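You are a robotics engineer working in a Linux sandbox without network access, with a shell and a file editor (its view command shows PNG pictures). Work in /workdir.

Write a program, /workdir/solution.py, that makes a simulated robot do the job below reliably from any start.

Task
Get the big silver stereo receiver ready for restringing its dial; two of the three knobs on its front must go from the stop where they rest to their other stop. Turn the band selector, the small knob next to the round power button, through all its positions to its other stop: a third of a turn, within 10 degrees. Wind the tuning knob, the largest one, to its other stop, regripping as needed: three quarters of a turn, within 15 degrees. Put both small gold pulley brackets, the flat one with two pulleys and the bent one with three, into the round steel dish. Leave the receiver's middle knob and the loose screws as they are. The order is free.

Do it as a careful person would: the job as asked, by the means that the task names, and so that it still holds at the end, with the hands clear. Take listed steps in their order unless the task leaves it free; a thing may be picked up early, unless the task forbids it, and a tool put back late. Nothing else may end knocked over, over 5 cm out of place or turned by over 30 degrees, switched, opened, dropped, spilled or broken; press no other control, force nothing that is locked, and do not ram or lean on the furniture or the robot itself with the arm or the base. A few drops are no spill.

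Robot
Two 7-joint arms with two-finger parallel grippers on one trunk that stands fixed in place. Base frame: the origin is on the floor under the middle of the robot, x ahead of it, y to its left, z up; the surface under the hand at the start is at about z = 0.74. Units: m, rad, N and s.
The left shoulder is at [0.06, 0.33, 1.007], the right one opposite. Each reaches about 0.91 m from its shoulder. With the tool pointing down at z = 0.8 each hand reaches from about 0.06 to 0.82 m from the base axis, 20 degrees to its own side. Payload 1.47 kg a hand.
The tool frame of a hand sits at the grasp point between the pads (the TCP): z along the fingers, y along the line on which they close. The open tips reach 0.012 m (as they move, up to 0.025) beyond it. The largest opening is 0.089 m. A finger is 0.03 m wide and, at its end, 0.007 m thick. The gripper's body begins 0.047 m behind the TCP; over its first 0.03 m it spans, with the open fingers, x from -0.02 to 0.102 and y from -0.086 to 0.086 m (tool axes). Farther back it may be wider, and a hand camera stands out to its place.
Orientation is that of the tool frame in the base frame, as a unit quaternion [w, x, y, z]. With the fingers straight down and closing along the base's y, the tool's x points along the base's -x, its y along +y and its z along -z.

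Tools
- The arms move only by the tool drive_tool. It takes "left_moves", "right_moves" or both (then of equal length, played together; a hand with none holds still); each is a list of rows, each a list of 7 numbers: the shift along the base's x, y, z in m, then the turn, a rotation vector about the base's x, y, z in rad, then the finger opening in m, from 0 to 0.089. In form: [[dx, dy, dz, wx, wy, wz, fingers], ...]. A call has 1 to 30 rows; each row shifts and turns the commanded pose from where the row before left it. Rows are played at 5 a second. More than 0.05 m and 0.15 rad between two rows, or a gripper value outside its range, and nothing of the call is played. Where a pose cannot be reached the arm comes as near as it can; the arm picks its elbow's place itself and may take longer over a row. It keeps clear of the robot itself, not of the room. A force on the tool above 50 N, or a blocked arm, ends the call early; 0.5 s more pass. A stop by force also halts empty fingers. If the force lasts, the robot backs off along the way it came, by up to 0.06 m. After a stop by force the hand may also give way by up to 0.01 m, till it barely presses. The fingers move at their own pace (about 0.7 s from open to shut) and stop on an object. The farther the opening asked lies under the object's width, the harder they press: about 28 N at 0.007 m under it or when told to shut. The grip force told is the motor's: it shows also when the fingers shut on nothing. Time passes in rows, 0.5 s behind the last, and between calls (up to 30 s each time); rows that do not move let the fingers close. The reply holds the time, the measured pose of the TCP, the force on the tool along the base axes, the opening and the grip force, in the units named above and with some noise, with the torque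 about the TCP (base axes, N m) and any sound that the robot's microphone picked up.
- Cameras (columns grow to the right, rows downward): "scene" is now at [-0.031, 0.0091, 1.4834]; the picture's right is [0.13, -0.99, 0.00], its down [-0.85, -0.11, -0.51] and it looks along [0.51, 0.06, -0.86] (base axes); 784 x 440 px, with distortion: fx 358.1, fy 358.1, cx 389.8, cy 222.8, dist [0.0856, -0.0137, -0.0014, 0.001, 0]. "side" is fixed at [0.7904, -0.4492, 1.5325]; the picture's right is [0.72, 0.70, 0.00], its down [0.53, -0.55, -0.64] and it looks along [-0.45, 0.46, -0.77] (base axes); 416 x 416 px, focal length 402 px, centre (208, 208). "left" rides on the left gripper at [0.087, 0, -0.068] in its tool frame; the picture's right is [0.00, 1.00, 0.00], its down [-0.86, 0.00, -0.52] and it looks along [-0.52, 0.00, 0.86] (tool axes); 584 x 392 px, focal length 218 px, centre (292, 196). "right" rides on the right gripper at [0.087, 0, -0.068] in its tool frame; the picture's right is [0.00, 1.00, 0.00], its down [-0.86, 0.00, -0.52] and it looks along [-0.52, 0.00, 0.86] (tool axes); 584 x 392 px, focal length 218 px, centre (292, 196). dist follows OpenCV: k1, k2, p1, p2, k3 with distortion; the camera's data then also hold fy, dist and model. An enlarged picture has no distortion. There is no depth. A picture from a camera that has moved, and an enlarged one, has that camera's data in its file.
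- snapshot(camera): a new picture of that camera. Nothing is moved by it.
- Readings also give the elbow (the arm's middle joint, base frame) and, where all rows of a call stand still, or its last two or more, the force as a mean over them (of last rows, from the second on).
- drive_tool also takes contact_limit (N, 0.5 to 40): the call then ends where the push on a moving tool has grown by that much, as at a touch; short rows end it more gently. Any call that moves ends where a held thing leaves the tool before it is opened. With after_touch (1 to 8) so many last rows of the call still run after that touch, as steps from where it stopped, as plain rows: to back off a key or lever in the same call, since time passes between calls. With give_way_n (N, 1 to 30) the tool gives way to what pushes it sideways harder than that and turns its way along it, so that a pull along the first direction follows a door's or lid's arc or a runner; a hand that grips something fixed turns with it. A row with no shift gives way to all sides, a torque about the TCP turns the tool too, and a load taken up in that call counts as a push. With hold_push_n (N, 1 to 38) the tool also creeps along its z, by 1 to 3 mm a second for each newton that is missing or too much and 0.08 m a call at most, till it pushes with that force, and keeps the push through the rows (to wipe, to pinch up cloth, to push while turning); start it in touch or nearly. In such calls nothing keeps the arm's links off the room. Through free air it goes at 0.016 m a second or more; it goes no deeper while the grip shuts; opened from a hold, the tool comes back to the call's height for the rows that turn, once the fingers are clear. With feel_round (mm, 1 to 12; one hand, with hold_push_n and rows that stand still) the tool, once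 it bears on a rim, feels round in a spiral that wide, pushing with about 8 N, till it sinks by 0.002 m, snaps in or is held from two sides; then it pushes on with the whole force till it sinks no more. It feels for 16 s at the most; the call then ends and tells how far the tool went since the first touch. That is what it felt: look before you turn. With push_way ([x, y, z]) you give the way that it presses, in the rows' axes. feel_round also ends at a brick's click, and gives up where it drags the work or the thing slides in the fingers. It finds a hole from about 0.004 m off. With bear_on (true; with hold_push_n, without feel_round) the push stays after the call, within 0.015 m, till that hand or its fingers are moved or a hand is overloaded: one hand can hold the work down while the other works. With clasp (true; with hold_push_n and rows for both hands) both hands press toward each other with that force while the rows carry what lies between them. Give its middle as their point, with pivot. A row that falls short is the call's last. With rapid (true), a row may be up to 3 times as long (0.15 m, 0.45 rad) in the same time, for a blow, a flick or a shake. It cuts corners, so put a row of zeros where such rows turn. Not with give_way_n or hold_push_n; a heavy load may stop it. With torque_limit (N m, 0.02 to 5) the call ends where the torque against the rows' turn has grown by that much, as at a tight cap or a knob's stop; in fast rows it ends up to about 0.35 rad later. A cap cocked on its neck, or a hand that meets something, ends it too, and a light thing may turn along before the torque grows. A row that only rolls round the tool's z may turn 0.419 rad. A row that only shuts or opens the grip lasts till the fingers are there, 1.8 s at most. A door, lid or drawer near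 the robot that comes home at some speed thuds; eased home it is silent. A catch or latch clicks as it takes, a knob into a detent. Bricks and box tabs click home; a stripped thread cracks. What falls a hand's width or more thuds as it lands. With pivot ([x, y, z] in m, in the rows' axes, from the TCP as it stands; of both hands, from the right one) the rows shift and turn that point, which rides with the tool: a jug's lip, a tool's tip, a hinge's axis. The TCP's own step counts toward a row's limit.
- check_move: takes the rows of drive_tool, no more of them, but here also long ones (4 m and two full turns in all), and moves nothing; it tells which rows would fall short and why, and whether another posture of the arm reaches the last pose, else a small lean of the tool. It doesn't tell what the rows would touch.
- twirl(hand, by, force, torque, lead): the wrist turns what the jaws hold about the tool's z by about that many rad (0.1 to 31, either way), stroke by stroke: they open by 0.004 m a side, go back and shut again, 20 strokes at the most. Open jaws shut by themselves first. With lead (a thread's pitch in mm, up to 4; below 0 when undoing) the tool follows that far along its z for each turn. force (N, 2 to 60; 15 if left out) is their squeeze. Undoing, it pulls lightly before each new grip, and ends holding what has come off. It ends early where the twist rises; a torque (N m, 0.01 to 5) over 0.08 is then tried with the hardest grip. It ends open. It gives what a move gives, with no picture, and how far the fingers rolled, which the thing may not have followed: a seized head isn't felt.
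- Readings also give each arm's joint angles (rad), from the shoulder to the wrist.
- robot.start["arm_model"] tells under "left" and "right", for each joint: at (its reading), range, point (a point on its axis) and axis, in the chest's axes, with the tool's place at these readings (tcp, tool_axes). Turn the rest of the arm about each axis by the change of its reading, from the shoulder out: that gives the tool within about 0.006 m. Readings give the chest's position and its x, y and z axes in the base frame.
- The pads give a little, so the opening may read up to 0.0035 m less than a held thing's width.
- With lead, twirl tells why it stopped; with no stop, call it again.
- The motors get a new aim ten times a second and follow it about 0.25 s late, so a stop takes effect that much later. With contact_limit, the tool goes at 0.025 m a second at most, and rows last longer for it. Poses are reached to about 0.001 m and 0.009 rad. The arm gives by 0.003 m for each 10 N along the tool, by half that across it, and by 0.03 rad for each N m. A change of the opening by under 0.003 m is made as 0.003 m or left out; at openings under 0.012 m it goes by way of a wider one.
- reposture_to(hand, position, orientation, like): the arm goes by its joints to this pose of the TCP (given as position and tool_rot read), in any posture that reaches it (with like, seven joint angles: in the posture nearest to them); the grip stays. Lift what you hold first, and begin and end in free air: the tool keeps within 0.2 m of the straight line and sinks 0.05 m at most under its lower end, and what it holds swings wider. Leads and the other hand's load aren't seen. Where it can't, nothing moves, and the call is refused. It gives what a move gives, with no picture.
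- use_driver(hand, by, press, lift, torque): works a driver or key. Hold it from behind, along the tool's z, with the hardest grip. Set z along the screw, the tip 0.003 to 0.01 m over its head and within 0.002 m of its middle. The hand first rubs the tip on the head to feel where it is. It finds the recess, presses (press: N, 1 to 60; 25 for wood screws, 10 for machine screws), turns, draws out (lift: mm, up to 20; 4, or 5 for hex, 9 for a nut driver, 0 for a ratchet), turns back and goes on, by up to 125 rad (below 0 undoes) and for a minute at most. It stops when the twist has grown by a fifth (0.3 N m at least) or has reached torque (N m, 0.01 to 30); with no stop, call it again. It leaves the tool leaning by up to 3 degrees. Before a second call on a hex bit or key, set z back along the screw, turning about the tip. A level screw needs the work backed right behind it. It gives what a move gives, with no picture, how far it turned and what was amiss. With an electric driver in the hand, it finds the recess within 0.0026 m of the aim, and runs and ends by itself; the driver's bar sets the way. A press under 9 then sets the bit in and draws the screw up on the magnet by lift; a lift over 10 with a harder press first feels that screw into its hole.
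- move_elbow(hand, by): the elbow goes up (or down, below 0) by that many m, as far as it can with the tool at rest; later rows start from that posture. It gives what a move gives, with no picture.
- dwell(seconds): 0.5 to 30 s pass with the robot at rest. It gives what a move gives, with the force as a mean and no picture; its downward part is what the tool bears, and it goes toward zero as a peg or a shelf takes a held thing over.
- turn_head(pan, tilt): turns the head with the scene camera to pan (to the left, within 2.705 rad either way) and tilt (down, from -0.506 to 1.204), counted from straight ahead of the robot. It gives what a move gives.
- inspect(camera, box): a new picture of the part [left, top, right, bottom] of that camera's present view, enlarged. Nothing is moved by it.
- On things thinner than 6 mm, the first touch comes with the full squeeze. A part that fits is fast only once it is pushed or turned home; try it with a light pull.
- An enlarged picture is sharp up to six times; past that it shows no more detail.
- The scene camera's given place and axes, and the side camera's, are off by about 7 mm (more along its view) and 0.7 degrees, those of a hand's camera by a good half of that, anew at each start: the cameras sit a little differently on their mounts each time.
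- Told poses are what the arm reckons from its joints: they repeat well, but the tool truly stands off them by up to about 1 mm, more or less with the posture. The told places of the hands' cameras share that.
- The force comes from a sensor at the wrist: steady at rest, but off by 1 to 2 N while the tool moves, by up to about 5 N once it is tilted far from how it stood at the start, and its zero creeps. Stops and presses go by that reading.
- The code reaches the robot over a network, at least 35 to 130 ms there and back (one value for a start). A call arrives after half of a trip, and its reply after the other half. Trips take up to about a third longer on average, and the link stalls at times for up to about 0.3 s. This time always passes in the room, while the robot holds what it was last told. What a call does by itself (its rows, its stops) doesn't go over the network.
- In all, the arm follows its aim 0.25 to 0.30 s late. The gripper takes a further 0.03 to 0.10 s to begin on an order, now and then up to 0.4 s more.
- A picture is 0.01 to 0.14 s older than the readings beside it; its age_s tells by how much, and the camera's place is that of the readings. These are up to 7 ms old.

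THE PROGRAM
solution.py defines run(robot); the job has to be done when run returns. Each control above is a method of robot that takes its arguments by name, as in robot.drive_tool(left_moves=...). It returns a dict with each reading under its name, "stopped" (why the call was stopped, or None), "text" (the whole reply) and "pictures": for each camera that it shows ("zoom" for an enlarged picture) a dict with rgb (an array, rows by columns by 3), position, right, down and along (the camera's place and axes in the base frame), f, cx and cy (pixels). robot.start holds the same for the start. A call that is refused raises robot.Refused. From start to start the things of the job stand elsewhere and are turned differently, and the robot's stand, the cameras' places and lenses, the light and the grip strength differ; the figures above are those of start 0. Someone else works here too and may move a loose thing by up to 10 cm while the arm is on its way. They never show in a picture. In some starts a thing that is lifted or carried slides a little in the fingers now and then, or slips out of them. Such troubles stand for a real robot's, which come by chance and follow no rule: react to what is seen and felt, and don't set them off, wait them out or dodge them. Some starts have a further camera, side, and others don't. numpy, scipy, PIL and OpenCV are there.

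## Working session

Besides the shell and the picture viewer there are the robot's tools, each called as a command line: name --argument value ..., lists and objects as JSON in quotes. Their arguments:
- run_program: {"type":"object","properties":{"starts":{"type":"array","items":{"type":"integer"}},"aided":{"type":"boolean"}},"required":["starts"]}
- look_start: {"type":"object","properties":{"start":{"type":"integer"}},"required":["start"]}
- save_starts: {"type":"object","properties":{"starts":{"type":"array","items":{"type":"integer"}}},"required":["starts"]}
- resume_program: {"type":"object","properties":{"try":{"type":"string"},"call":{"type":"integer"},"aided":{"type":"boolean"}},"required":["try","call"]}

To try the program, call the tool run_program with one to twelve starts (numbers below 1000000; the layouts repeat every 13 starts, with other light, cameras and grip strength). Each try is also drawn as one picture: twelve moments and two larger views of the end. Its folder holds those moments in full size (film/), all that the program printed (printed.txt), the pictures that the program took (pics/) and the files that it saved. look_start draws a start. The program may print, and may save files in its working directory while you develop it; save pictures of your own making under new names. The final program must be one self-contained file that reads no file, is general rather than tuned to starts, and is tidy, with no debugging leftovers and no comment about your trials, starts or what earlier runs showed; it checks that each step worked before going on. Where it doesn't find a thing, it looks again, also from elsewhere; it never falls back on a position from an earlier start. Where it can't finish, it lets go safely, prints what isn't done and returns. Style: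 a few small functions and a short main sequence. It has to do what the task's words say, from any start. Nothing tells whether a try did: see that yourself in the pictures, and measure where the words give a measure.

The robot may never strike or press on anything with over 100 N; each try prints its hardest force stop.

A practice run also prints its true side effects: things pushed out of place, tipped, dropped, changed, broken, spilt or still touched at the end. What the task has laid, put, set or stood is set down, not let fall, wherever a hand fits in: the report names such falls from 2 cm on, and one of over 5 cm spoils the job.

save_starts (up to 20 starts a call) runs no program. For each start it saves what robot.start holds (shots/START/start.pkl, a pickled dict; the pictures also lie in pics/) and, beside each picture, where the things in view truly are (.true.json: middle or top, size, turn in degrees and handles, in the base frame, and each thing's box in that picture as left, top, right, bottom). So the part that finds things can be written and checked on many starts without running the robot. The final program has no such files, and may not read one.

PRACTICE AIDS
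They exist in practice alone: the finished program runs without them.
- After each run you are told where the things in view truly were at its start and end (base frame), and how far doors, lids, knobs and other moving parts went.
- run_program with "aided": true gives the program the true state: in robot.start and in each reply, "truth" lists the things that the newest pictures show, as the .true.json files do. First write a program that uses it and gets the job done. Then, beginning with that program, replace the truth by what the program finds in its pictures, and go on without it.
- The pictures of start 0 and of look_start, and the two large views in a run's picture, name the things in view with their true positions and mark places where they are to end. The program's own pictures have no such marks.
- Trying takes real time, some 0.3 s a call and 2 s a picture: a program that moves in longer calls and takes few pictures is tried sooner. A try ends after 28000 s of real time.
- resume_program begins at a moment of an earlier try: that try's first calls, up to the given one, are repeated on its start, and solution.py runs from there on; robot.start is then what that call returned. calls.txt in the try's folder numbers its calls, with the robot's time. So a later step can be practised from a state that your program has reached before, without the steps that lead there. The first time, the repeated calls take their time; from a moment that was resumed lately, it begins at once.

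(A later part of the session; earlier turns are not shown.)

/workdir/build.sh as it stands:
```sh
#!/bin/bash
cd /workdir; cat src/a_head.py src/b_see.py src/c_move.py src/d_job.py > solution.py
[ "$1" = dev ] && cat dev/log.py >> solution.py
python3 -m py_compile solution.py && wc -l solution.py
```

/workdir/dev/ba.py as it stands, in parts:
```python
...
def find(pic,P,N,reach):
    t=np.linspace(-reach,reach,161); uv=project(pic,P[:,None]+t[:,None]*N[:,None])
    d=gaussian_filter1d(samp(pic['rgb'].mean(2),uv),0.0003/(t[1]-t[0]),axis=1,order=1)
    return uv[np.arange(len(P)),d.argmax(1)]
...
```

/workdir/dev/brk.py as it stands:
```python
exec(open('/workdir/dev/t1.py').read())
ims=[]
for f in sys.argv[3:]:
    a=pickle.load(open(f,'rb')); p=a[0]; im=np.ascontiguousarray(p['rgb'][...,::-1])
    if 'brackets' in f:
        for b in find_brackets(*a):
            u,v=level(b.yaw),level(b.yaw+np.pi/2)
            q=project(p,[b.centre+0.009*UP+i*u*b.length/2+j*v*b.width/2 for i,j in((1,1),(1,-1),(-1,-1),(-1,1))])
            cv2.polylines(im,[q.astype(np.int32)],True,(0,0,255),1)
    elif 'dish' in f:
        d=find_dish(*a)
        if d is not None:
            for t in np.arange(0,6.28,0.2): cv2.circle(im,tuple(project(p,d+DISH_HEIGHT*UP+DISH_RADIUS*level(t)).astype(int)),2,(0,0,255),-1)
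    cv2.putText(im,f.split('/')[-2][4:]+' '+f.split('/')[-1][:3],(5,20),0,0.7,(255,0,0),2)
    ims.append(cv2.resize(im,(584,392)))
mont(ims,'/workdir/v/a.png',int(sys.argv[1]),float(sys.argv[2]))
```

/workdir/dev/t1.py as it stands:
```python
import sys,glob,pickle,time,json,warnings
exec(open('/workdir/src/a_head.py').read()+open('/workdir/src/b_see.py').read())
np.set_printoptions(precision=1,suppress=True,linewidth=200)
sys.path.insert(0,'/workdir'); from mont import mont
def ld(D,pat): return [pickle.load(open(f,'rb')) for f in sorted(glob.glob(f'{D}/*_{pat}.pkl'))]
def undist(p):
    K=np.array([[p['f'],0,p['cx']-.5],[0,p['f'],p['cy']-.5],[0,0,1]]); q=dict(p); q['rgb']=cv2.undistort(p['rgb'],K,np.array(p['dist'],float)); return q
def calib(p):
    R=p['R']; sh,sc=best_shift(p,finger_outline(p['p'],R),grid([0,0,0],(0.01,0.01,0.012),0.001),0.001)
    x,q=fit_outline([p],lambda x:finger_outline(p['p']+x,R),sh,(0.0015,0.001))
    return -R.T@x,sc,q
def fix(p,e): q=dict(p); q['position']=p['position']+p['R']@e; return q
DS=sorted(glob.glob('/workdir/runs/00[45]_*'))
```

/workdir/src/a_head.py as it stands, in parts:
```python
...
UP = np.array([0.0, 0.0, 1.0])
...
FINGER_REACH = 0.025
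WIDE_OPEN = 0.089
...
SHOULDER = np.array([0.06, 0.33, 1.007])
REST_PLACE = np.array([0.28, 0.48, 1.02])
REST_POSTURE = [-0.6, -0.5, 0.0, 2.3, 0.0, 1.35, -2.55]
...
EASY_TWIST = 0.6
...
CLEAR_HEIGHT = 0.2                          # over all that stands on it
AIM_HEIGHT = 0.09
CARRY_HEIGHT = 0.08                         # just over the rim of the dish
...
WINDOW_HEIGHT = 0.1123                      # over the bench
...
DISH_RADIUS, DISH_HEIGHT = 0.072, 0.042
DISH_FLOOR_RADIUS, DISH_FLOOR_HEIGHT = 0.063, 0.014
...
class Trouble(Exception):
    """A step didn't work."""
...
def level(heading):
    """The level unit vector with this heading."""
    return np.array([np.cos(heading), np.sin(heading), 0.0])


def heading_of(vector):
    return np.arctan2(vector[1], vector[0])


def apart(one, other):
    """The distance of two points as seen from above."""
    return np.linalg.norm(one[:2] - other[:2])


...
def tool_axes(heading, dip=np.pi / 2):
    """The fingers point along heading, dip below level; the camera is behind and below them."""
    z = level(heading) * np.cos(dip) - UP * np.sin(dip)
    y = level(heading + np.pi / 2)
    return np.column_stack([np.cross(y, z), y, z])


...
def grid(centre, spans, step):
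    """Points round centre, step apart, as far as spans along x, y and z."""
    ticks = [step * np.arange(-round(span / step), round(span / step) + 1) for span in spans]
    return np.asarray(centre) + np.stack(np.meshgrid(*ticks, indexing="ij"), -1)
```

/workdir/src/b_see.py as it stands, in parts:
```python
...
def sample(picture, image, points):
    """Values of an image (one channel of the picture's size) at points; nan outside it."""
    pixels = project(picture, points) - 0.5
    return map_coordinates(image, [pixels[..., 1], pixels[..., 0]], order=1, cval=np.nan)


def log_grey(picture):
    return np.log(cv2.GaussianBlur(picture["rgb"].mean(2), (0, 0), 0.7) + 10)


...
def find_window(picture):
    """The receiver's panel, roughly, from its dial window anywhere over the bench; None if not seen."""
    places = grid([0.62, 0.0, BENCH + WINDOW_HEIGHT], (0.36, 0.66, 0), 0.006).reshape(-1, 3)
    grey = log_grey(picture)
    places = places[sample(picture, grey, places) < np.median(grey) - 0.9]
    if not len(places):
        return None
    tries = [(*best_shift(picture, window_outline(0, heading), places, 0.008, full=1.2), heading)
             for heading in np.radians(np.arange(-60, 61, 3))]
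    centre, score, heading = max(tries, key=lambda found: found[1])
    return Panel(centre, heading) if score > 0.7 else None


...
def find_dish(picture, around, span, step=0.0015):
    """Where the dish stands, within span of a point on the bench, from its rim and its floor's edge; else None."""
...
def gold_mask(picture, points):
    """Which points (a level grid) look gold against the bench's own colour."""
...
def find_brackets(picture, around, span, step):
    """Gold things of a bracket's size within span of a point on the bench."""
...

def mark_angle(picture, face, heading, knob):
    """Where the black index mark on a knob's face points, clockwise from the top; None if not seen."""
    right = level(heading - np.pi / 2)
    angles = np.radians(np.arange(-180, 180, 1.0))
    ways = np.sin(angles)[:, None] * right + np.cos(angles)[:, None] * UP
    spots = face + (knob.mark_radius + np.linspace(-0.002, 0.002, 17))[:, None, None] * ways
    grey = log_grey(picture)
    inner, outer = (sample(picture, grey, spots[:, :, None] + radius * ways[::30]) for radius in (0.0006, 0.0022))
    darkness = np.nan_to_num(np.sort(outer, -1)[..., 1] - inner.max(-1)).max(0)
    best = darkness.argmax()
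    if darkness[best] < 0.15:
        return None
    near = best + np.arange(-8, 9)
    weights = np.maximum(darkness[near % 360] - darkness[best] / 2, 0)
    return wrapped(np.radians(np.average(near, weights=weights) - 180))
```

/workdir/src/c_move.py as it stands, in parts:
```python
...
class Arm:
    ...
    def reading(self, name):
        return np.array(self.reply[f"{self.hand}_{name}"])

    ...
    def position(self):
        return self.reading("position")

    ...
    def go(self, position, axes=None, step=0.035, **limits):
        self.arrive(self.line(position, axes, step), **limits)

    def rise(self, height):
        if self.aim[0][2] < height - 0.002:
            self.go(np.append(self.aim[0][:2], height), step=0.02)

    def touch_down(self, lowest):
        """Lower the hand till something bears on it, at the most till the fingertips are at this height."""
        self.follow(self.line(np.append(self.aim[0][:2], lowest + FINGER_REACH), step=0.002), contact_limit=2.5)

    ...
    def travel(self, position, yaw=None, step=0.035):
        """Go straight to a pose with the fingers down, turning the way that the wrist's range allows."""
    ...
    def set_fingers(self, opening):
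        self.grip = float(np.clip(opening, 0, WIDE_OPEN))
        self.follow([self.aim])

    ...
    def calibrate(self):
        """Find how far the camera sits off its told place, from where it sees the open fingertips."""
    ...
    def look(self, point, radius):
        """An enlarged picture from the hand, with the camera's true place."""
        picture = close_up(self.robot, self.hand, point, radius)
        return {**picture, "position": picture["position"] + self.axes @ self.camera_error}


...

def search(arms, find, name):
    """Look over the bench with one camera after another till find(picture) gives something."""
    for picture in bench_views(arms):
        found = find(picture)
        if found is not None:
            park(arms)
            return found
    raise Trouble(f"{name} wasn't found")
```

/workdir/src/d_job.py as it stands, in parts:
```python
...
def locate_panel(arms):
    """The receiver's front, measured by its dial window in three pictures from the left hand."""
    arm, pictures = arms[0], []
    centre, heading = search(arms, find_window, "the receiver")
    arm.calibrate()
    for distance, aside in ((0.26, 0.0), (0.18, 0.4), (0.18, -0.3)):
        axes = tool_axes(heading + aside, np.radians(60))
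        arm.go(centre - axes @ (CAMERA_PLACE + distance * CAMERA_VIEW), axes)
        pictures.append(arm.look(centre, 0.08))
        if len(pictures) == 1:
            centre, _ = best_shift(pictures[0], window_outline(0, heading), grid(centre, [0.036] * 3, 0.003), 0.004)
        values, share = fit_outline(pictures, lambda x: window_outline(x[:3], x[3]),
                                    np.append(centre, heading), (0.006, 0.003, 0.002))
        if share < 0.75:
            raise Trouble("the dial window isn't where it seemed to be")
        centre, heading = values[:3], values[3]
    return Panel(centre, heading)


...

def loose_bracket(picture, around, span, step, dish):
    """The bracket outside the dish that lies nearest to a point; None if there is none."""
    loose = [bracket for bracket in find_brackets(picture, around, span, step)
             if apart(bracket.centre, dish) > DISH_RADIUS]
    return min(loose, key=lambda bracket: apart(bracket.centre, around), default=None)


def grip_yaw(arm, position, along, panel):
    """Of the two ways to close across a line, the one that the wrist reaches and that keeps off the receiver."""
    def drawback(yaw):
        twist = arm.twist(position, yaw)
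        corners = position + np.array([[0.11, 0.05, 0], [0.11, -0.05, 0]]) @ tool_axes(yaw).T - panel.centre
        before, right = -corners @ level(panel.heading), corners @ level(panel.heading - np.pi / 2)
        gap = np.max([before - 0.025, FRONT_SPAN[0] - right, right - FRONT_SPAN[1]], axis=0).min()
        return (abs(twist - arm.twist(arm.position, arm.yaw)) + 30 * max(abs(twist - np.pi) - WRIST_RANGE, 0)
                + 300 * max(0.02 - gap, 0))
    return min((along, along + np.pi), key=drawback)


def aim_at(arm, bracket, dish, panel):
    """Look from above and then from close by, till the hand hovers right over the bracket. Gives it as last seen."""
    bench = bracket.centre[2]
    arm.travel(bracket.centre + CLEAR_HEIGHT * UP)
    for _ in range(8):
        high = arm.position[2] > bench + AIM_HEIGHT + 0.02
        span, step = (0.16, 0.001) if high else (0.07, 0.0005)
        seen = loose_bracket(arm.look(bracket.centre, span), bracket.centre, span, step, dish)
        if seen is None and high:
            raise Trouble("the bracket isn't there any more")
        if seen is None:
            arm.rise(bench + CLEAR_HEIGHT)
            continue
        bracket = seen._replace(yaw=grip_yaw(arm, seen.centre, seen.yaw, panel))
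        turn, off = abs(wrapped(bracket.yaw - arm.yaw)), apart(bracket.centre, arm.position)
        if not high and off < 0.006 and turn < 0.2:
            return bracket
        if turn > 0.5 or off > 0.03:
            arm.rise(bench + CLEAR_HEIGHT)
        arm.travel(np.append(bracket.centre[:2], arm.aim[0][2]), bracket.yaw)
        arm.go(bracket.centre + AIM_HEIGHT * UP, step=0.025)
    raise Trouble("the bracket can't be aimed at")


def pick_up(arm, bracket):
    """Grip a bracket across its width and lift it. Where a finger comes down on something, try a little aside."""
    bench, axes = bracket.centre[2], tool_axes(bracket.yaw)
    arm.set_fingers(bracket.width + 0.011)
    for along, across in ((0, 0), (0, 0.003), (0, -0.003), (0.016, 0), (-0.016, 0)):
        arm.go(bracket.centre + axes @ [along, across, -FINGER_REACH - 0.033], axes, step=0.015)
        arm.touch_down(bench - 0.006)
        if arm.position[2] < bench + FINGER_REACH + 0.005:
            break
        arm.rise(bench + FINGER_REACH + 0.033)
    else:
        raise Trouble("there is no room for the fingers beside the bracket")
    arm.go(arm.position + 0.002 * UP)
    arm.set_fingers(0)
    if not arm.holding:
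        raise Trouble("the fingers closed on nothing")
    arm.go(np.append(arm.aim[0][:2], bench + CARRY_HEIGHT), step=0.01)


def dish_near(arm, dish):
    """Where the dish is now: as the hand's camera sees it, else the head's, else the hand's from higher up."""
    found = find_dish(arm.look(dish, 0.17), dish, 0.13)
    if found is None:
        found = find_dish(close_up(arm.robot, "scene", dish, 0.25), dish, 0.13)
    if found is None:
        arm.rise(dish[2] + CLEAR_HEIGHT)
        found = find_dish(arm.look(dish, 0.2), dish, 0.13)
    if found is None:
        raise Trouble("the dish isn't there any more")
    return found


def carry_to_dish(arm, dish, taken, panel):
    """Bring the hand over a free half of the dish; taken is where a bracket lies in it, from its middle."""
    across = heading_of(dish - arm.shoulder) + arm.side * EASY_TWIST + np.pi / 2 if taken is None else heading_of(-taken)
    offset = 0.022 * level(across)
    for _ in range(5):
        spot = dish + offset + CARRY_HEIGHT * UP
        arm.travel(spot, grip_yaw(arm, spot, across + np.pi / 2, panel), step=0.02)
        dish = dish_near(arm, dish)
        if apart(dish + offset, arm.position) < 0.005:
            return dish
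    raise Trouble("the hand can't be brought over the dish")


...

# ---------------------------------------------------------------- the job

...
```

run_program --starts '[0,2,14,4]'

```text
start 0: the program ran to its end; ended at 277 s after 186 calls; force stops 0; side effects: none; picture: runs/009_start0/film.png
truly, at the start (base frame, m): receiver band knob middle [0.638, 0.246, 0.79], turned to 0.0 degrees (shut 0.0, open 120.0); receiver tuning knob middle [0.703, 0.083, 0.804], turned to 0.0 degrees (shut 0.0, open 270.0); three pulley bracket middle [0.483, -0.294, 0.753], turned 1.0 degrees; steel parts dish middle [0.323, -0.138, 0.761], turned -7.0 degrees; two pulley bracket middle [0.501, 0.091, 0.746], turned -163.0 degrees; cross screwdriver middle [0.505, 0.26, 0.755], turned -82.0 degrees; receiver power button middle [0.602, 0.355, 0.79], slid to -0.0 (shut 0.0, open 0.002); pliers middle [0.572, 0.303, 0.748], turned 105.0 degrees; snapped dial cord middle [0.547, -0.146, 0.751]; receiver volume knob middle [0.668, 0.171, 0.79], turned to 0.0 degrees (shut 0.0, open 270.0); dial pointer carriage middle [0.538, -0.021, 0.747], turned -86.0 degrees; dial cord pulley middle [0.48, -0.303, 0.756], turned to -0.0 degrees (shut 0.0, open 360.0)
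truly, at the end (base frame, m): receiver band knob middle [0.638, 0.246, 0.79], turned to 120.0 degrees (shut 0.0, open 120.0); receiver tuning knob middle [0.703, 0.083, 0.804], turned to 269.9 degrees (shut 0.0, open 270.0); three pulley bracket middle [0.313, -0.159, 0.767], turned -49.0 degrees; steel parts dish middle [0.323, -0.138, 0.761], turned -7.0 degrees; two pulley bracket middle [0.342, -0.122, 0.764], turned 103.0 degrees; parts scale tare button middle [0.314, 0.545, 0.759], slid to -0.0 (shut 0.0, open 0.002); parts scale middle [0.4, 0.6, 0.749], turned -90.0 degrees; sorting tray middle [0.529, -0.436, 0.75], turned -90.0 degrees; cross screwdriver middle [0.505, 0.26, 0.755], turned -82.0 degrees; dial cord pulley middle [0.305, -0.162, 0.77], turned to 24.5 degrees (shut 0.0, open 360.0); receiver power button middle [0.602, 0.355, 0.79], slid to -0.0 (shut 0.0, open 0.002); dial cord pulley middle [0.31, -0.154, 0.761], turned to -0.0 degrees (shut 0.0, open 360.0); dial cord pulley middle [0.3, -0.142, 0.758], turned to 0.0 degrees (shut 0.0, open 360.0); pulled tuning knob middle [0.53, -0.7, 0.749], turned -90.0 degrees; dial cord pulley middle [0.351, -0.134, 0.761], turned to -536.0 degrees (shut 0.0, open 360.0); pliers middle [0.572, 0.303, 0.748], turned 105.0 degrees
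truly, parts that move: receiver band knob turns from 0 (shut) to 120 (open) degrees: 0 at the start, 0 to 120 on the way, 120 at the end; receiver tuning knob turns from 0 (shut) to 270 (open) degrees: 0 at the start, 0 to 269.9 on the way, 269.9 at the end; receiver power button slides from 0 (shut) to 2 (open) mm: -0 at the start, -0 to -0 on the way, -0 at the end; receiver volume knob turns from 0 (shut) to 270 (open) degrees: 0 at the start, 0 to 0 on the way, 0 at the end; dial cord pulley turns from 0 (shut) to 360 (open) degrees: -0 at the start, -0 to -0 on the way, -0 at the end; parts scale tare button slides from 0 (shut) to 2 (open) mm: -0 at the start, -0 to -0 on the way, -0 at the end; dial cord pulley turns from 0 (shut) to 360 (open) degrees: -0 at the start, -0 to -0 on the way, -0 at the end; dial cord pulley turns from 0 (shut) to 360 (open) degrees: 0 at the start, 0 to 0 on the way, 0 at the end
Done.

start 2: the program ran to its end; ended at 238 s after 163 calls; force stops 0; side effects: none; picture: runs/009_start2/film.png
truly, at the start (base frame, m): receiver band knob middle [0.638, 0.296, 0.79], turned to 0.0 degrees (shut 0.0, open 120.0); receiver tuning knob middle [0.703, 0.133, 0.804], turned to 0.0 degrees (shut 0.0, open 270.0); three pulley bracket middle [0.565, -0.208, 0.753], turned 1.0 degrees; steel parts dish middle [0.364, 0.122, 0.761], turned -70.0 degrees; two pulley bracket middle [0.664, -0.09, 0.746], turned 0.0 degrees; snapped dial cord middle [0.547, -0.096, 0.751]; dial cord pulley middle [0.562, -0.217, 0.756], turned to -0.0 degrees (shut 0.0, open 360.0); dial pointer carriage middle [0.538, 0.029, 0.747], turned -86.0 degrees; dial cord pulley middle [0.653, -0.099, 0.749], turned to -0.0 degrees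 (shut 0.0, open 360.0); cross screwdriver middle [0.505, 0.31, 0.755], turned -82.0 degrees; dial cord pulley middle [0.673, -0.07, 0.749], turned to -0.0 degrees (shut 0.0, open 360.0); sorting tray middle [0.528, -0.385, 0.75], turned -90.0 degrees; receiver power button middle [0.602, 0.405, 0.79], slid to -0.0 (shut 0.0, open 0.002); receiver volume knob middle [0.668, 0.221, 0.79], turned to 0.0 degrees (shut 0.0, open 270.0); pliers middle [0.572, 0.353, 0.748], turned 105.0 degrees; zip bag middle [0.714, -0.242, 0.742], its own corners [[0.637, -0.322, 0.744], [0.798, -0.314, 0.745], [0.79, -0.164, 0.743], [0.63, -0.173, 0.745]], 100% lying open
truly, at the end (base frame, m): receiver band knob middle [0.638, 0.296, 0.79], turned to 120.0 degrees (shut 0.0, open 120.0); receiver tuning knob middle [0.703, 0.133, 0.804], turned to 269.9 degrees (shut 0.0, open 270.0); three pulley bracket middle [0.375, 0.105, 0.767], turned 30.0 degrees; steel parts dish middle [0.364, 0.122, 0.761], turned -70.0 degrees; two pulley bracket middle [0.352, 0.141, 0.764], turned -31.0 degrees; parts scale tare button middle [0.314, 0.595, 0.759], slid to -0.0 (shut 0.0, open 0.002); parts scale middle [0.4, 0.65, 0.749], turned -90.0 degrees; sorting tray middle [0.528, -0.385, 0.75], turned -90.0 degrees; cross screwdriver middle [0.505, 0.31, 0.755], turned -82.0 degrees; receiver power button middle [0.602, 0.405, 0.79], slid to -0.0 (shut 0.0, open 0.002); pulled tuning knob middle [0.53, -0.65, 0.749], turned -90.0 degrees; pulled tone knob middle [0.515, -0.705, 0.749], turned -10.0 degrees; dial cord pulley middle [0.372, 0.15, 0.764], turned to -3.9 degrees (shut 0.0, open 360.0); pliers middle [0.572, 0.353, 0.748], turned 105.0 degrees; dial cord pulley middle [0.337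, 0.142, 0.761], turned to -123.4 degrees (shut 0.0, open 360.0); pulled tone knob middle [0.565, -0.695, 0.749], turned -50.0 degrees
truly, parts that move: receiver band knob turns from 0 (shut) to 120 (open) degrees: 0 at the start, 0 to 120 on the way, 120 at the end; receiver tuning knob turns from 0 (shut) to 270 (open) degrees: 0 at the start, 0 to 269.9 on the way, 269.9 at the end; dial cord pulley turns from 0 (shut) to 360 (open) degrees: -0 at the start, -0 to 5.9 on the way, 5.9 at the end; dial cord pulley turns from 0 (shut) to 360 (open) degrees: -0 at the start, -0 to -0 on the way, -0 at the end; dial cord pulley turns from 0 (shut) to 360 (open) degrees: -0 at the start, -0 to -0 on the way, -0 at the end; receiver power button slides from 0 (shut) to 2 (open) mm: -0 at the start, -0 to -0 on the way, -0 at the end; receiver volume knob turns from 0 (shut) to 270 (open) degrees: 0 at the start, 0 to 0 on the way, 0 at the end; parts scale tare button slides from 0 (shut) to 2 (open) mm: -0 at the start, -0 to -0 on the way, -0 at the end
Done.

start 14: the program ran to its end; ended at 224 s after 167 calls; force stops 0; side effects: none; picture: runs/009_start14/film.png
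truly, at the start (base frame, m): receiver band knob middle [0.638, 0.196, 0.79], turned to 0.0 degrees (shut 0.0, open 120.0); receiver tuning knob middle [0.703, 0.033, 0.804], turned to 0.0 degrees (shut 0.0, open 270.0); three pulley bracket middle [0.586, -0.321, 0.753], turned 76.0 degrees; steel parts dish middle [0.292, -0.005, 0.761], turned 94.0 degrees; two pulley bracket middle [0.509, -0.004, 0.746], turned 103.0 degrees; cross screwdriver middle [0.505, 0.21, 0.755], turned -82.0 degrees; snapped dial cord middle [0.547, -0.196, 0.751]; dial pointer carriage middle [0.538, -0.071, 0.747], turned -86.0 degrees; dial cord pulley middle [0.488, 0.0, 0.749], turned to -0.0 degrees (shut 0.0, open 360.0); dial cord pulley middle [0.521, -0.013, 0.749], turned to -0.0 degrees (shut 0.0, open 360.0); receiver power button middle [0.602, 0.305, 0.79], slid to -0.0 (shut 0.0, open 0.002); pliers middle [0.572, 0.253, 0.748], turned 105.0 degrees; dial cord pulley middle [0.593, -0.326, 0.756], turned to -0.0 degrees (shut 0.0, open 360.0); receiver volume knob middle [0.668, 0.121, 0.79], turned to 0.0 degrees (shut 0.0, open 270.0); parts scale tare button middle [0.314, 0.495, 0.759], slid to -0.0 (shut 0.0, open 0.002); stereo receiver middle [0.781, 0.21, 0.812], turned -68.0 degrees
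truly, at the end (base frame, m): receiver band knob middle [0.638, 0.196, 0.79], turned to 120.0 degrees (shut 0.0, open 120.0); receiver tuning knob middle [0.703, 0.033, 0.804], turned to 270.0 degrees (shut 0.0, open 270.0); three pulley bracket middle [0.304, -0.028, 0.767], turned -154.0 degrees; steel parts dish middle [0.292, -0.005, 0.761], turned 94.0 degrees; two pulley bracket middle [0.286, 0.018, 0.76], turned 146.0 degrees; parts scale tare button middle [0.314, 0.495, 0.759], slid to -0.0 (shut 0.0, open 0.002); parts scale middle [0.4, 0.55, 0.749], turned -90.0 degrees; sorting tray middle [0.528, -0.485, 0.75], turned -90.0 degrees; receiver power button middle [0.602, 0.305, 0.79], slid to -0.0 (shut 0.0, open 0.002); cross screwdriver middle [0.505, 0.21, 0.755], turned -82.0 degrees
truly, parts that move: receiver band knob turns from 0 (shut) to 120 (open) degrees: 0 at the start, 0 to 120 on the way, 120 at the end; receiver tuning knob turns from 0 (shut) to 270 (open) degrees: 0 at the start, 0 to 270 on the way, 270 at the end; dial cord pulley turns from 0 (shut) to 360 (open) degrees: -0 at the start, -0 to -0 on the way, -0 at the end; dial cord pulley turns from 0 (shut) to 360 (open) degrees: -0 at the start, -0 to -0 on the way, -0 at the end; receiver power button slides from 0 (shut) to 2 (open) mm: -0 at the start, -0 to -0 on the way, -0 at the end; dial cord pulley turns from 0 (shut) to 360 (open) degrees: -0 at the start, -0 to -0 on the way, -0 at the end; receiver volume knob turns from 0 (shut) to 270 (open) degrees: 0 at the start, 0 to 0 on the way, 0 at the end; parts scale tare button slides from 0 (shut) to 2 (open) mm: -0 at the start, -0 to -0 on the way, -0 at the end
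Done.

start 4: the program ran to its end; ended at 234 s after 161 calls; force stops 0; side effects: none; picture: runs/009_start4/film.png
truly, at the start (base frame, m): receiver band knob middle [0.638, 0.296, 0.79], turned to 0.0 degrees (shut 0.0, open 120.0); receiver tuning knob middle [0.703, 0.133, 0.804], turned to 0.0 degrees (shut 0.0, open 270.0); three pulley bracket middle [0.601, -0.221, 0.753], turned -79.0 degrees; steel parts dish middle [0.341, 0.275, 0.761], turned -163.0 degrees; two pulley bracket middle [0.501, 0.091, 0.746], turned 120.0 degrees; snapped dial cord middle [0.547, -0.096, 0.751]; snapped dial cord middle [0.6, -0.098, 0.748]; 12.8 mm crowned washer middle [0.564, -0.054, 0.74], turned -56.0 degrees; 12.8 mm crowned washer middle [0.561, -0.002, 0.74], turned -73.0 degrees; dial cord pulley middle [0.592, -0.22, 0.756], turned to -0.0 degrees (shut 0.0, open 360.0); dial pointer carriage middle [0.538, 0.029, 0.747], turned -86.0 degrees; dial cord pulley middle [0.514, 0.086, 0.749], turned to -0.0 degrees (shut 0.0, open 360.0); dial cord pulley middle [0.478, 0.089, 0.749], turned to -0.0 degrees (shut 0.0, open 360.0); zip bag middle [0.714, -0.242, 0.742], its own corners [[0.637, -0.322, 0.744], [0.798, -0.314, 0.745], [0.79, -0.164, 0.743], [0.63, -0.173, 0.745]], 100% lying open; cross screwdriver middle [0.505, 0.31, 0.755], turned -82.0 degrees; copper contact plate middle [0.785, -0.015, 0.747], turned -90.0 degrees
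truly, at the end (base frame, m): receiver band knob middle [0.638, 0.296, 0.79], turned to 120.0 degrees (shut 0.0, open 120.0); receiver tuning knob middle [0.703, 0.133, 0.804], turned to 269.9 degrees (shut 0.0, open 270.0); three pulley bracket middle [0.342, 0.253, 0.767], turned 12.0 degrees; steel parts dish middle [0.341, 0.275, 0.761], turned -163.0 degrees; two pulley bracket middle [0.342, 0.298, 0.764], turned 152.0 degrees; parts scale tare button middle [0.314, 0.595, 0.759], slid to -0.0 (shut 0.0, open 0.002); dial cord pulley middle [0.322, 0.288, 0.764], turned to 144.0 degrees (shut 0.0, open 360.0); dial cord pulley middle [0.357, 0.297, 0.761], turned to -579.1 degrees (shut 0.0, open 360.0); parts scale middle [0.4, 0.65, 0.749], turned -90.0 degrees; dial cord pulley middle [0.336, 0.253, 0.761], turned to -0.0 degrees (shut 0.0, open 360.0); dial cord pulley middle [0.341, 0.244, 0.77], turned to 12.2 degrees (shut 0.0, open 360.0); dial cord pulley middle [0.32, 0.25, 0.758], turned to -0.3 degrees (shut 0.0, open 360.0); sorting tray middle [0.528, -0.385, 0.75], turned -90.0 degrees; cross screwdriver middle [0.505, 0.31, 0.755], turned -82.0 degrees; receiver power button middle [0.602, 0.405, 0.79], slid to -0.0 (shut 0.0, open 0.002); pulled tuning knob middle [0.53, -0.65, 0.749], turned -90.0 degrees
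truly, parts that move: receiver band knob turns from 0 (shut) to 120 (open) degrees: 0 at the start, 0 to 120 on the way, 120 at the end; receiver tuning knob turns from 0 (shut) to 270 (open) degrees: 0 at the start, 0 to 269.9 on the way, 269.9 at the end; dial cord pulley turns from 0 (shut) to 360 (open) degrees: -0 at the start, -0 to -0 on the way, -0 at the end; dial cord pulley turns from 0 (shut) to 360 (open) degrees: -0 at the start, -0 to -0 on the way, -0 at the end; dial cord pulley turns from 0 (shut) to 360 (open) degrees: -0 at the start, -0 to -0 on the way, -0 at the end; parts scale tare button slides from 0 (shut) to 2 (open) mm: -0 at the start, -0 to -0 on the way, -0 at the end; receiver power button slides from 0 (shut) to 2 (open) mm: -0 at the start, -0 to -0 on the way, -0 at the end; receiver volume knob turns from 0 (shut) to 270 (open) degrees: 0 at the start, 0 to 0 on the way, 0 at the end
Done.
```

```bash
cd /workdir; cat > dev/sum.py <<'E'
import sys,re,glob
for D in sys.argv[1:]:
    L=open(D+'/log.txt').read().split('\n'); out=[]; marks=[]; fmax=0
    for i,l in enumerate(L):
        if 'mark_angle' in l: marks.append(l.split()[-1])
        m=re.match(r'([lr]) t([\d.]+) (\d+) (\S*) ?\[(.*?)\] err \[(.*?)\] yaw (\S+) j .* g ([\d.]+)/([\d.]+) F \[(.*?)\] ?(.*)',l)
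        if not m: continue
        h,t,n,k,p,e,yaw,g,o,F,stop=m.groups(); p=[float(x) for x in p.split()]; F=[float(x) for x in F.split()]
        if k.startswith('to'):
            fmax=max(fmax,sum(f*f for f in F)**.5)
            if stop: marks.append('STOP'+k[2:])
        elif k=='co2.5': out.append('%s:z%.3f/o%s%s'%(h,p[2],o[2:],'' if stop else '(no touch)'))
        elif stop: out.append('!'+h+t+' '+stop[15:90])
        elif float(g)==0 and n=='1' and p[2]<0.79: out.append('grip'+o[2:])
    print(D[5:],' '.join(marks),'Fmax %.0f'%fmax); print('   ',' '.join(out))
E
python3 dev/sum.py runs/009*; fs=""; for s in 0 2 14 4; do fs="$fs $(ls runs/009_start$s/*find_brackets.pkl | tail -1)"; done; for s in 0 2 14 4; do fs="$fs $(ls runs/009_start$s/*find_dish.pkl | sed -n 2p)"; done; python3 dev/brk.py 4 0.66 $fs
```

```text
009_start0 -133.4 -68.4 -8.5 STOP0.15 -10.9 -135.6 -75.8 -17.4 40.4 95.5 STOP0.15 131.0 Fmax 6
    l:z0.765/o0280 grip0100 l:z0.779/o0096 r:z0.776/o0388 r:z0.784/o0388 r:z0.776/o0388 r:z0.784/o0388 r:z0.764/o0388 grip0276 r:z0.781/o0276
009_start14 -132.4 -73.0 -15.1 STOP0.15 -16.7 -134.5 -76.4 -21.4 36.6 95.0 STOP0.15 135.4 Fmax 5
    r:z0.765/o0287 grip0168 r:z0.781/o0164 r:z0.764/o0392 grip0276 r:z0.780/o0276
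009_start2 -133.4 -76.0 -11.8 STOP0.15 -16.6 -134.3 -78.9 -22.4 36.2 92.7 STOP0.15 134.3 Fmax 4
    r:z0.765/o0288 grip0095 r:z0.779/o0092 r:z0.764/o0393 grip0275 r:z0.780/o0275
009_start4 -135.4 -69.7 -5.0 STOP0.15 -16.4 -135.0 -76.0 -13.6 41.5 94.5 STOP0.15 131.7 Fmax 8
    l:z0.765/o0283 grip0091 l:z0.781/o0091 r:z0.764/o0388 grip0276 r:z0.781/o0276
```

View /workdir/v/a.png

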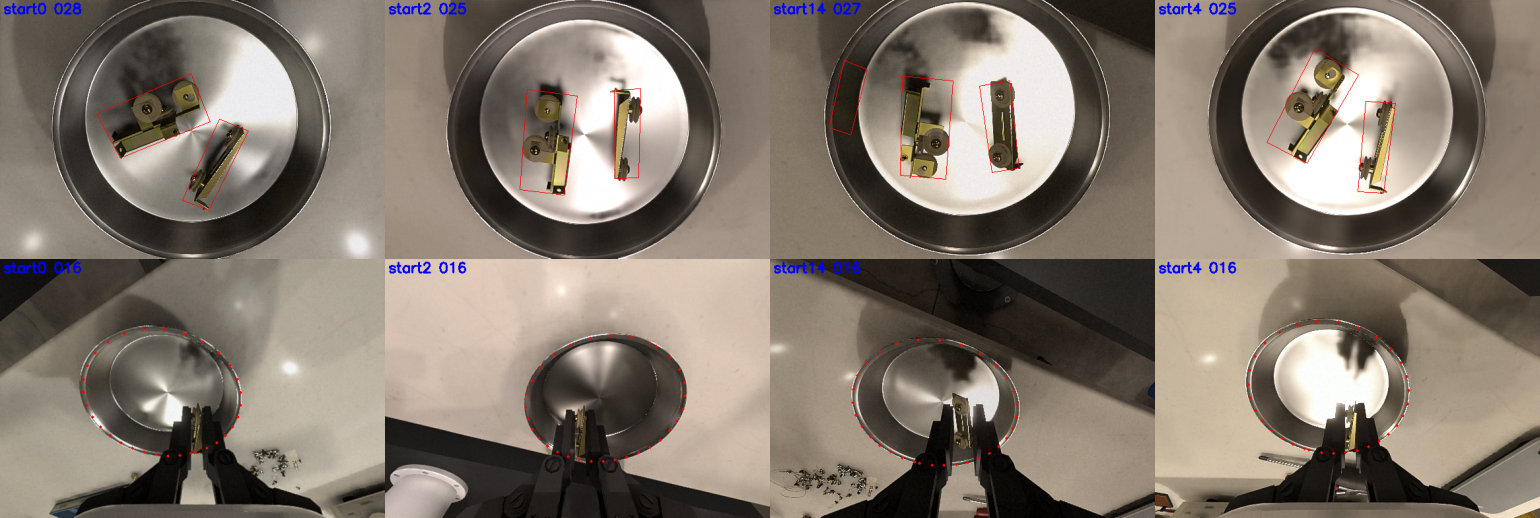

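```bash
cd /workdir; cat > dev/t7.py <<'E'
exec(open('/workdir/dev/t1.py').read())
def yellow(picture, points):
    colour = np.log(cv2.GaussianBlur(picture["rgb"].astype(np.float32), (0, 0), 0.8) + 12)
    red, green, blue = (sample(picture, colour[..., k], points) for k in range(3))
    y, r = (red + green) / 2 - blue, red - green
    plain = (green >= np.nanmedian(green))
    p2=(green>=np.nanpercentile(green,30))&(red<np.log(250+12))
    return y-np.median(y[plain]), y-np.median(y[p2])
sets=[]
for D in sys.argv[1:]:
    for f in sorted(glob.glob(D+'/*find_brackets.pkl')): sets.append((f[5:-18],pickle.load(open(f,'rb'))))
for D in DS:
    for tag in('sceneR','sceneL'): sets.append((D[14:]+tag,[ld(D,tag)[0],np.array([0.5,0,0.74]),0.55,0.0012]))
last=None
for nm,a in sets:
    p,around,span,step=a
    pts=grid(around+0.009*UP,(span,span,0),step)[:,:,0]; y1,y2=yellow(p,pts); m=gold_mask(p,pts); out=[]
    for b in find_brackets(*a):
        d=pts-b.centre; inb=(abs(d@level(b.yaw))<b.length/2)&(abs(d@level(b.yaw+np.pi/2))<b.width/2)&m
        out.append('%.2f/%.2f'%(np.percentile(y1[inb],75),np.percentile(y2[inb],75)))
    if nm[:11]!=last: print('\n'+nm[:11],end=': ')
    last=nm[:11]; print({0.55:'S',0.16:'H',0.07:'C',0.072:'D'}[span]+'['+' '.join(out)+']',end=' ')
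E
python3 dev/t7.py runs/009*
```

```text
009_start0/: S[0.32/0.32 0.44/0.44] H[0.36/0.36] C[0.48/0.48] D[0.48/0.47] S[0.44/0.44 0.38/0.37] H[0.47/0.47] C[0.55/0.55] C[0.54/0.54] D[0.46/0.45 0.54/0.54] 
009_start14: S[0.38/0.37 0.49/0.49 0.36/0.35] H[0.44/0.44] C[0.51/0.51] D[0.40/0.37] S[0.38/0.38 0.49/0.49] H[0.46/0.46] C[0.55/0.55] D[0.28/0.24 0.58/0.54 0.39/0.35] 
009_start2/: S[0.33/0.32 0.42/0.41 0.44/0.44] H[0.46/0.46 0.53/0.54] C[0.50/0.50] D[0.48/0.47] S[0.33/0.32 0.44/0.44] H[0.49/0.49] C[0.53/0.54] D[0.51/0.50 0.48/0.47] 
009_start4/: S[0.56/0.56 0.40/0.40] H[0.44/0.44] C[0.51/0.51] D[0.47/0.46] S[0.56/0.56] H[0.51/0.51] C[0.58/0.58] D[0.48/0.46 0.56/0.55] 
004_start3s: S[0.54/0.54 0.48/0.48] S[0.49/0.49] 
004_start7s: S[0.54/0.54 0.37/0.37] S[0.37/0.37] 
005_start10: S[0.57/0.57 0.33/0.33] S[0.34/0.34] 
005_start14: S[0.52/0.52 0.42/0.41] S[0.42/0.41] 
005_start17: S[0.58/0.58 0.41/0.41] S[0.40/0.39] 
005_start22: S[0.39/0.39 0.47/0.47] S[0.40/0.40] 
005_start6s: S[0.38/0.38 0.46/0.46] S[0.38/0.38] 
```

```bash
cd /workdir; for s in 0 2 14 4; do grep find_brackets runs/009_start$s/log.txt | sed -n '1p;5p' | sed 's/array//g; s/  */ /g; s/0.740[0-9]*//g; s/0.739[0-9]*//g'; done; python3 dev/brk.py 2 1.3 runs/009_start14/013* runs/009_start2/013*
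```

```text
 [13] find_brackets [(([0.5082, 0.0957, ]), 1.2925, 0.0445, 0.0145), (([ 0.4896, -0.2887, ]), 2.8198, 0.0626, 0.0277)]
 [21] find_brackets [(([ 0.4896, -0.2887, ]), 2.8198, 0.0626, 0.0277), (([ 0.3556, -0.1183, ]), 2.6779, 0.0515, 0.0123)]
 [13] find_brackets [(([ 0.938 , -0.1011, ]), 3.0585, 0.0558, 0.0088), (([ 0.6619, -0.083 , ]), 0.9476, 0.0517, 0.0181), (([ 0.5681, -0.2062, ]), 2.7986, 0.0612, 0.0257)]
 [20] find_brackets [(([ 0.9374, -0.1007, ]), 3.0309, 0.0571, 0.0086), (([ 0.5681, -0.2062, ]), 2.7986, 0.0612, 0.0257)]
 [13] find_brackets [(([ 0.9238, -0.0606, ]), 3.069, 0.0843, 0.0096), (([ 0.5702, -0.319 , ]), 1.4411, 0.0513, 0.0325), (([ 0.4858, -0.0086, ]), 2.8069, 0.0481, 0.0105)]
 [21] find_brackets [(([ 0.925 , -0.0603, ]), 2.9527, 0.0854, 0.0177), (([ 0.5702, -0.319 , ]), 1.4411, 0.0513, 0.0325)]
 [13] find_brackets [(([ 0.6005, -0.2164, 0.7413]), 1.7127, 0.0574, 0.0326), (([0.4935, 0.0864, 0.7413]), 0.0624, 0.052, 0.0141)]
 [20] find_brackets [(([ 0.6003, -0.2166, 0.7413]), 1.6879, 0.0571, 0.033)]
```

View /workdir/v/a.png

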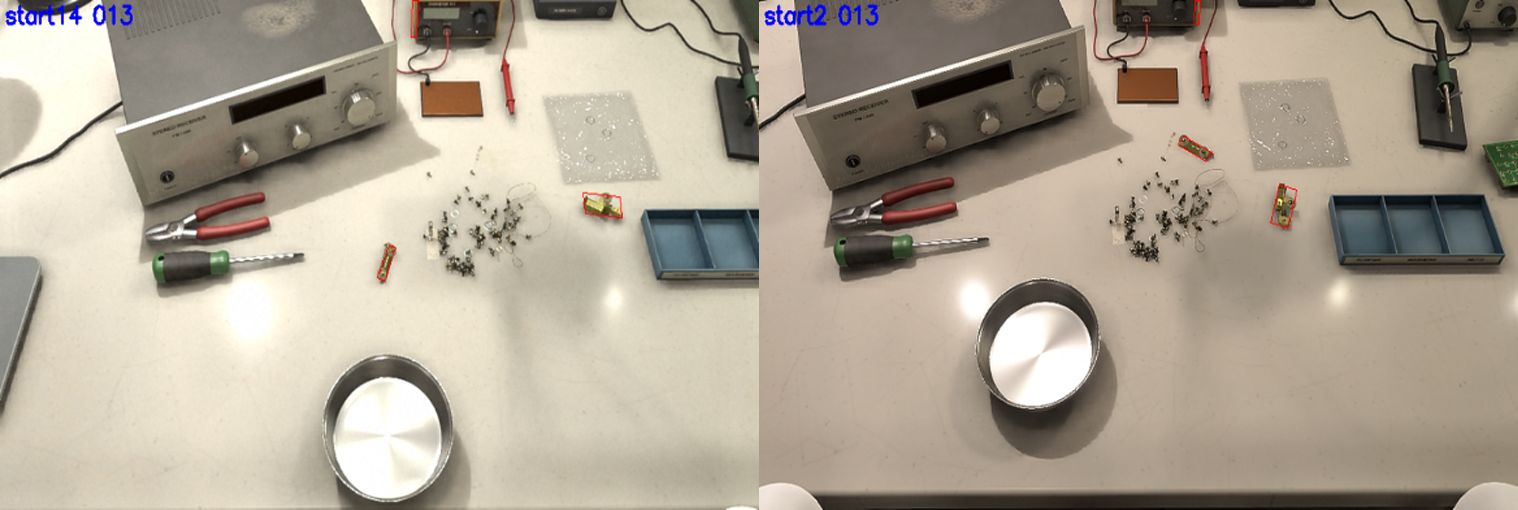

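```bash
cd /workdir; python3 - <<'E'
s=open('src/d_job.py').read()
a=s.index('def loose_bracket'); b=s.index('def grip_yaw')
s=s[:a]+'''def loose_bracket(picture, around, span, step, dish):
    """The bracket outside the dish and within an arm's length that lies nearest to a point; else None."""
    loose = [bracket for bracket in find_brackets(picture, around, span, step)
             if apart(bracket.centre, dish) > DISH_RADIUS and apart(abs(bracket.centre), SHOULDER) < REACH + 0.04]
    return min(loose, key=lambda bracket: apart(bracket.centre, around), default=None)


'''+s[b:]
a=s.index('def pick_up'); b=s.index('def dish_near')
s=s[:a]+'''def grip(arm, bracket):
    """Grip a bracket across its width. Where a finger comes down on something, feel for room a little aside."""
    bench, axes = bracket.centre[2], tool_axes(bracket.yaw)
    hover = bench + FINGER_REACH + 0.033

    def tip_height(shift):
        arm.rise(hover)
        arm.go(np.append(bracket.centre[:2] + axes[:2, :2] @ shift, hover), axes, step=0.015)
        arm.touch_down(bench - 0.006)
        return arm.position[2] - FINGER_REACH - bench

    arm.set_fingers(bracket.width + 0.011)
    heights = {}
    for shift in ((0, 0), (0, 0.003), (0, -0.003), (0.014, 0), (-0.014, 0)):
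        heights[shift] = tip_height(shift)
        if heights[shift] < 0.004:
            break
    else:
        if tip_height(min(heights, key=heights.get)) > bracket.width / 2:
            raise Trouble("there is no room for the fingers beside the bracket")
    arm.set_fingers(0)
    if not arm.holding:
        raise Trouble("the fingers closed on nothing")


'''+s[b:]
a=s.index('def carry_to_dish'); b=s.index('# ---------------------------------------------------------------- the job')
s=s[:a]+'''def carry_to_dish(arm, dish, inside, panel):
    """Bring the hand over a free half of the dish; inside tells where brackets lie in it, from its middle."""
    easy = heading_of(dish - arm.shoulder) + arm.side * (EASY_TWIST + np.pi / 2)
    across = heading_of(-inside[0]) if inside else easy
    offset = 0.022 * level(across)
    for _ in range(5):
        spot = dish + offset + CARRY_HEIGHT * UP
        if apart(spot, arm.shoulder) > REACH + 0.02:
            break
        arm.travel(spot, grip_yaw(arm, spot, across + np.pi / 2, panel), step=0.02)
        dish = dish_near(arm, dish)
        if apart(dish + offset, arm.position) < 0.005:
            return
    raise Trouble("the hand can't be brought over the dish")


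def set_down(arm, bench):
    """Lower what the hand holds till it touches, and let go."""
    arm.touch_down(bench - 0.004)
    arm.set_fingers(arm.reading("opening") + 0.012)
    arm.go(np.append(arm.aim[0][:2], bench + AIM_HEIGHT), step=0.01)


def move_bracket(arm, bracket, carry):
    """Lift a bracket and set it down where carry() brings it, or back where it lay if that fails."""
    grip(arm, bracket)
    home = np.append(arm.aim[0][:2], bracket.centre[2] + CARRY_HEIGHT)
    try:
        arm.go(home, step=0.01)
        carry()
        if not arm.holding:
            raise Trouble("the bracket slipped out")
    except Trouble:
        arm.set_fingers(0)
        if arm.holding:
            arm.travel(home, bracket.yaw, step=0.02)
        raise
    finally:
        if arm.holding:
            set_down(arm, bracket.centre[2])


def brackets_in_dish(arm, dish):
    """Where brackets lie in the dish, from its middle."""
    arm.rise(dish[2] + CLEAR_HEIGHT)
    arm.set_fingers(WIDE_OPEN)
    beyond = max(apart(dish, arm.shoulder) - REACH + 0.03, 0)
    arm.travel(dish + CLEAR_HEIGHT * UP - beyond * level(heading_of(dish - arm.shoulder)))
    floor = dish_near(arm, dish) + DISH_FLOOR_HEIGHT * UP
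    return [bracket.centre - floor for bracket in find_brackets(arm.look(floor, 0.08), floor, DISH_RADIUS, 0.0007)
            if apart(bracket.centre, floor) < DISH_FLOOR_RADIUS - 0.008]


def gather_brackets(arms, panel):
    """Move brackets till two have been set down and are seen in the dish, or no more lie about."""
    bench = np.array([0.5, 0.0, panel.centre[2] - WINDOW_HEIGHT])
    placed, inside = 0, []
    for _ in range(8):
        dish = search(arms, lambda picture: find_dish(picture, bench, 0.55))
        if dish is None:
            raise Trouble("the dish wasn't found")
        bracket = search(arms, lambda picture: loose_bracket(picture, bench, 0.55, 0.0012, dish))
        if bracket is None:
            if max(placed, len(inside)) >= 2:
                return
            raise Trouble("a bracket wasn't found")
        arm = min(arms, key=lambda arm: max(apart(arm.shoulder, bracket.centre),
                                            min(apart(arm.shoulder, dish), REACH - 0.001)))
        try:
            if apart(arm.shoulder, dish) < REACH:
                move_bracket(arm, aim_at(arm, bracket, dish, panel), partial(carry_to_dish, arm, dish, inside, panel))
                placed += 1
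            else:                                       # lay it where the other arm reaches it
                place = search(arms, lambda picture: clear_place(picture, bench)) + CARRY_HEIGHT * UP
                move_bracket(arm, aim_at(arm, bracket, dish, panel), partial(arm.travel, place, step=0.02))
        except Trouble as trouble:
            print(f"Trying again: {trouble}")
        inside = brackets_in_dish(arm, dish)
        if min(placed, len(inside)) >= 2:
            return
    raise Trouble("they couldn't be moved")


'''+s[b:]
s=s.replace('''    centre, heading = search(arms, find_window, "the receiver")
''','''    rough = search(arms, find_window)
    if rough is None:
        raise Trouble("the receiver wasn't found")
    centre, heading = rough
''')
s=s.replace("""    bench = bracket.centre[2]
    arm.travel(bracket.centre + CLEAR_HEIGHT * UP)""","""    bench = bracket.centre[2]
    arm.calibrate()
    arm.travel(bracket.centre + CLEAR_HEIGHT * UP)""")
open('src/d_job.py','w').write(s)
s=open('src/c_move.py').read()
s=s.replace("def search(arms, find, name):","def search(arms, find):").replace('''    raise Trouble(f"{name} wasn't found")''','    return None').replace("till find(picture) gives something.","till find(picture) gives something; else None.")
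open('src/c_move.py','w').write(s)
s=open('src/a_head.py').read()
s=s.replace("REST_PLACE =","REACH = 0.69                                # from the shoulder as seen from above, with the fingers down\nREST_PLACE =")
open('src/a_head.py','w').write(s)
s=open('src/b_see.py').read()
s=s.replace("def mark_angle",'''def clear_place(picture, bench):
    """The place in front of the robot, for both arms to reach, that has the least on and round it."""
    points = grid([0.42, 0.0, bench[2]], (0.13, 0.22, 0), 0.002)[:, :, 0]
    edges = np.hypot(*np.gradient(sample(picture, log_grey(picture), points)))
    busy = cv2.blur(np.nan_to_num(edges, nan=1.0), (55, 55), borderType=cv2.BORDER_REPLICATE)[25:-25, 25:-25]
    return points[25:-25, 25:-25][np.unravel_index(busy.argmin(), busy.shape)]


def mark_angle''')
open('src/b_see.py','w').write(s)
E
cat > dev/t8.py <<'E'
exec(open('/workdir/dev/t1.py').read())
for D in sorted(glob.glob('runs/009*')):
    p=pickle.load(open(sorted(glob.glob(D+'/*find_dish.pkl'))[0],'rb'))[0]
    print(D,clear_place(p,[0,0,0.74])*1e3,find_dish(p,np.array([0.5,0,0.74]),0.55)*1e3)
E
python3 dev/t8.py; ./build.sh dev
```

```text
runs/009_start0 [424.  74. 740.] [ 327.5 -129.   740. ]
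runs/009_start14 [428.  74. 740.] [278.  -9. 740.]
runs/009_start2 [ 354. -146.  740.] [368.  124.5 740. ]
runs/009_start4 [406.  56. 740.] [342.5 273.  740. ]
776 solution.py
```

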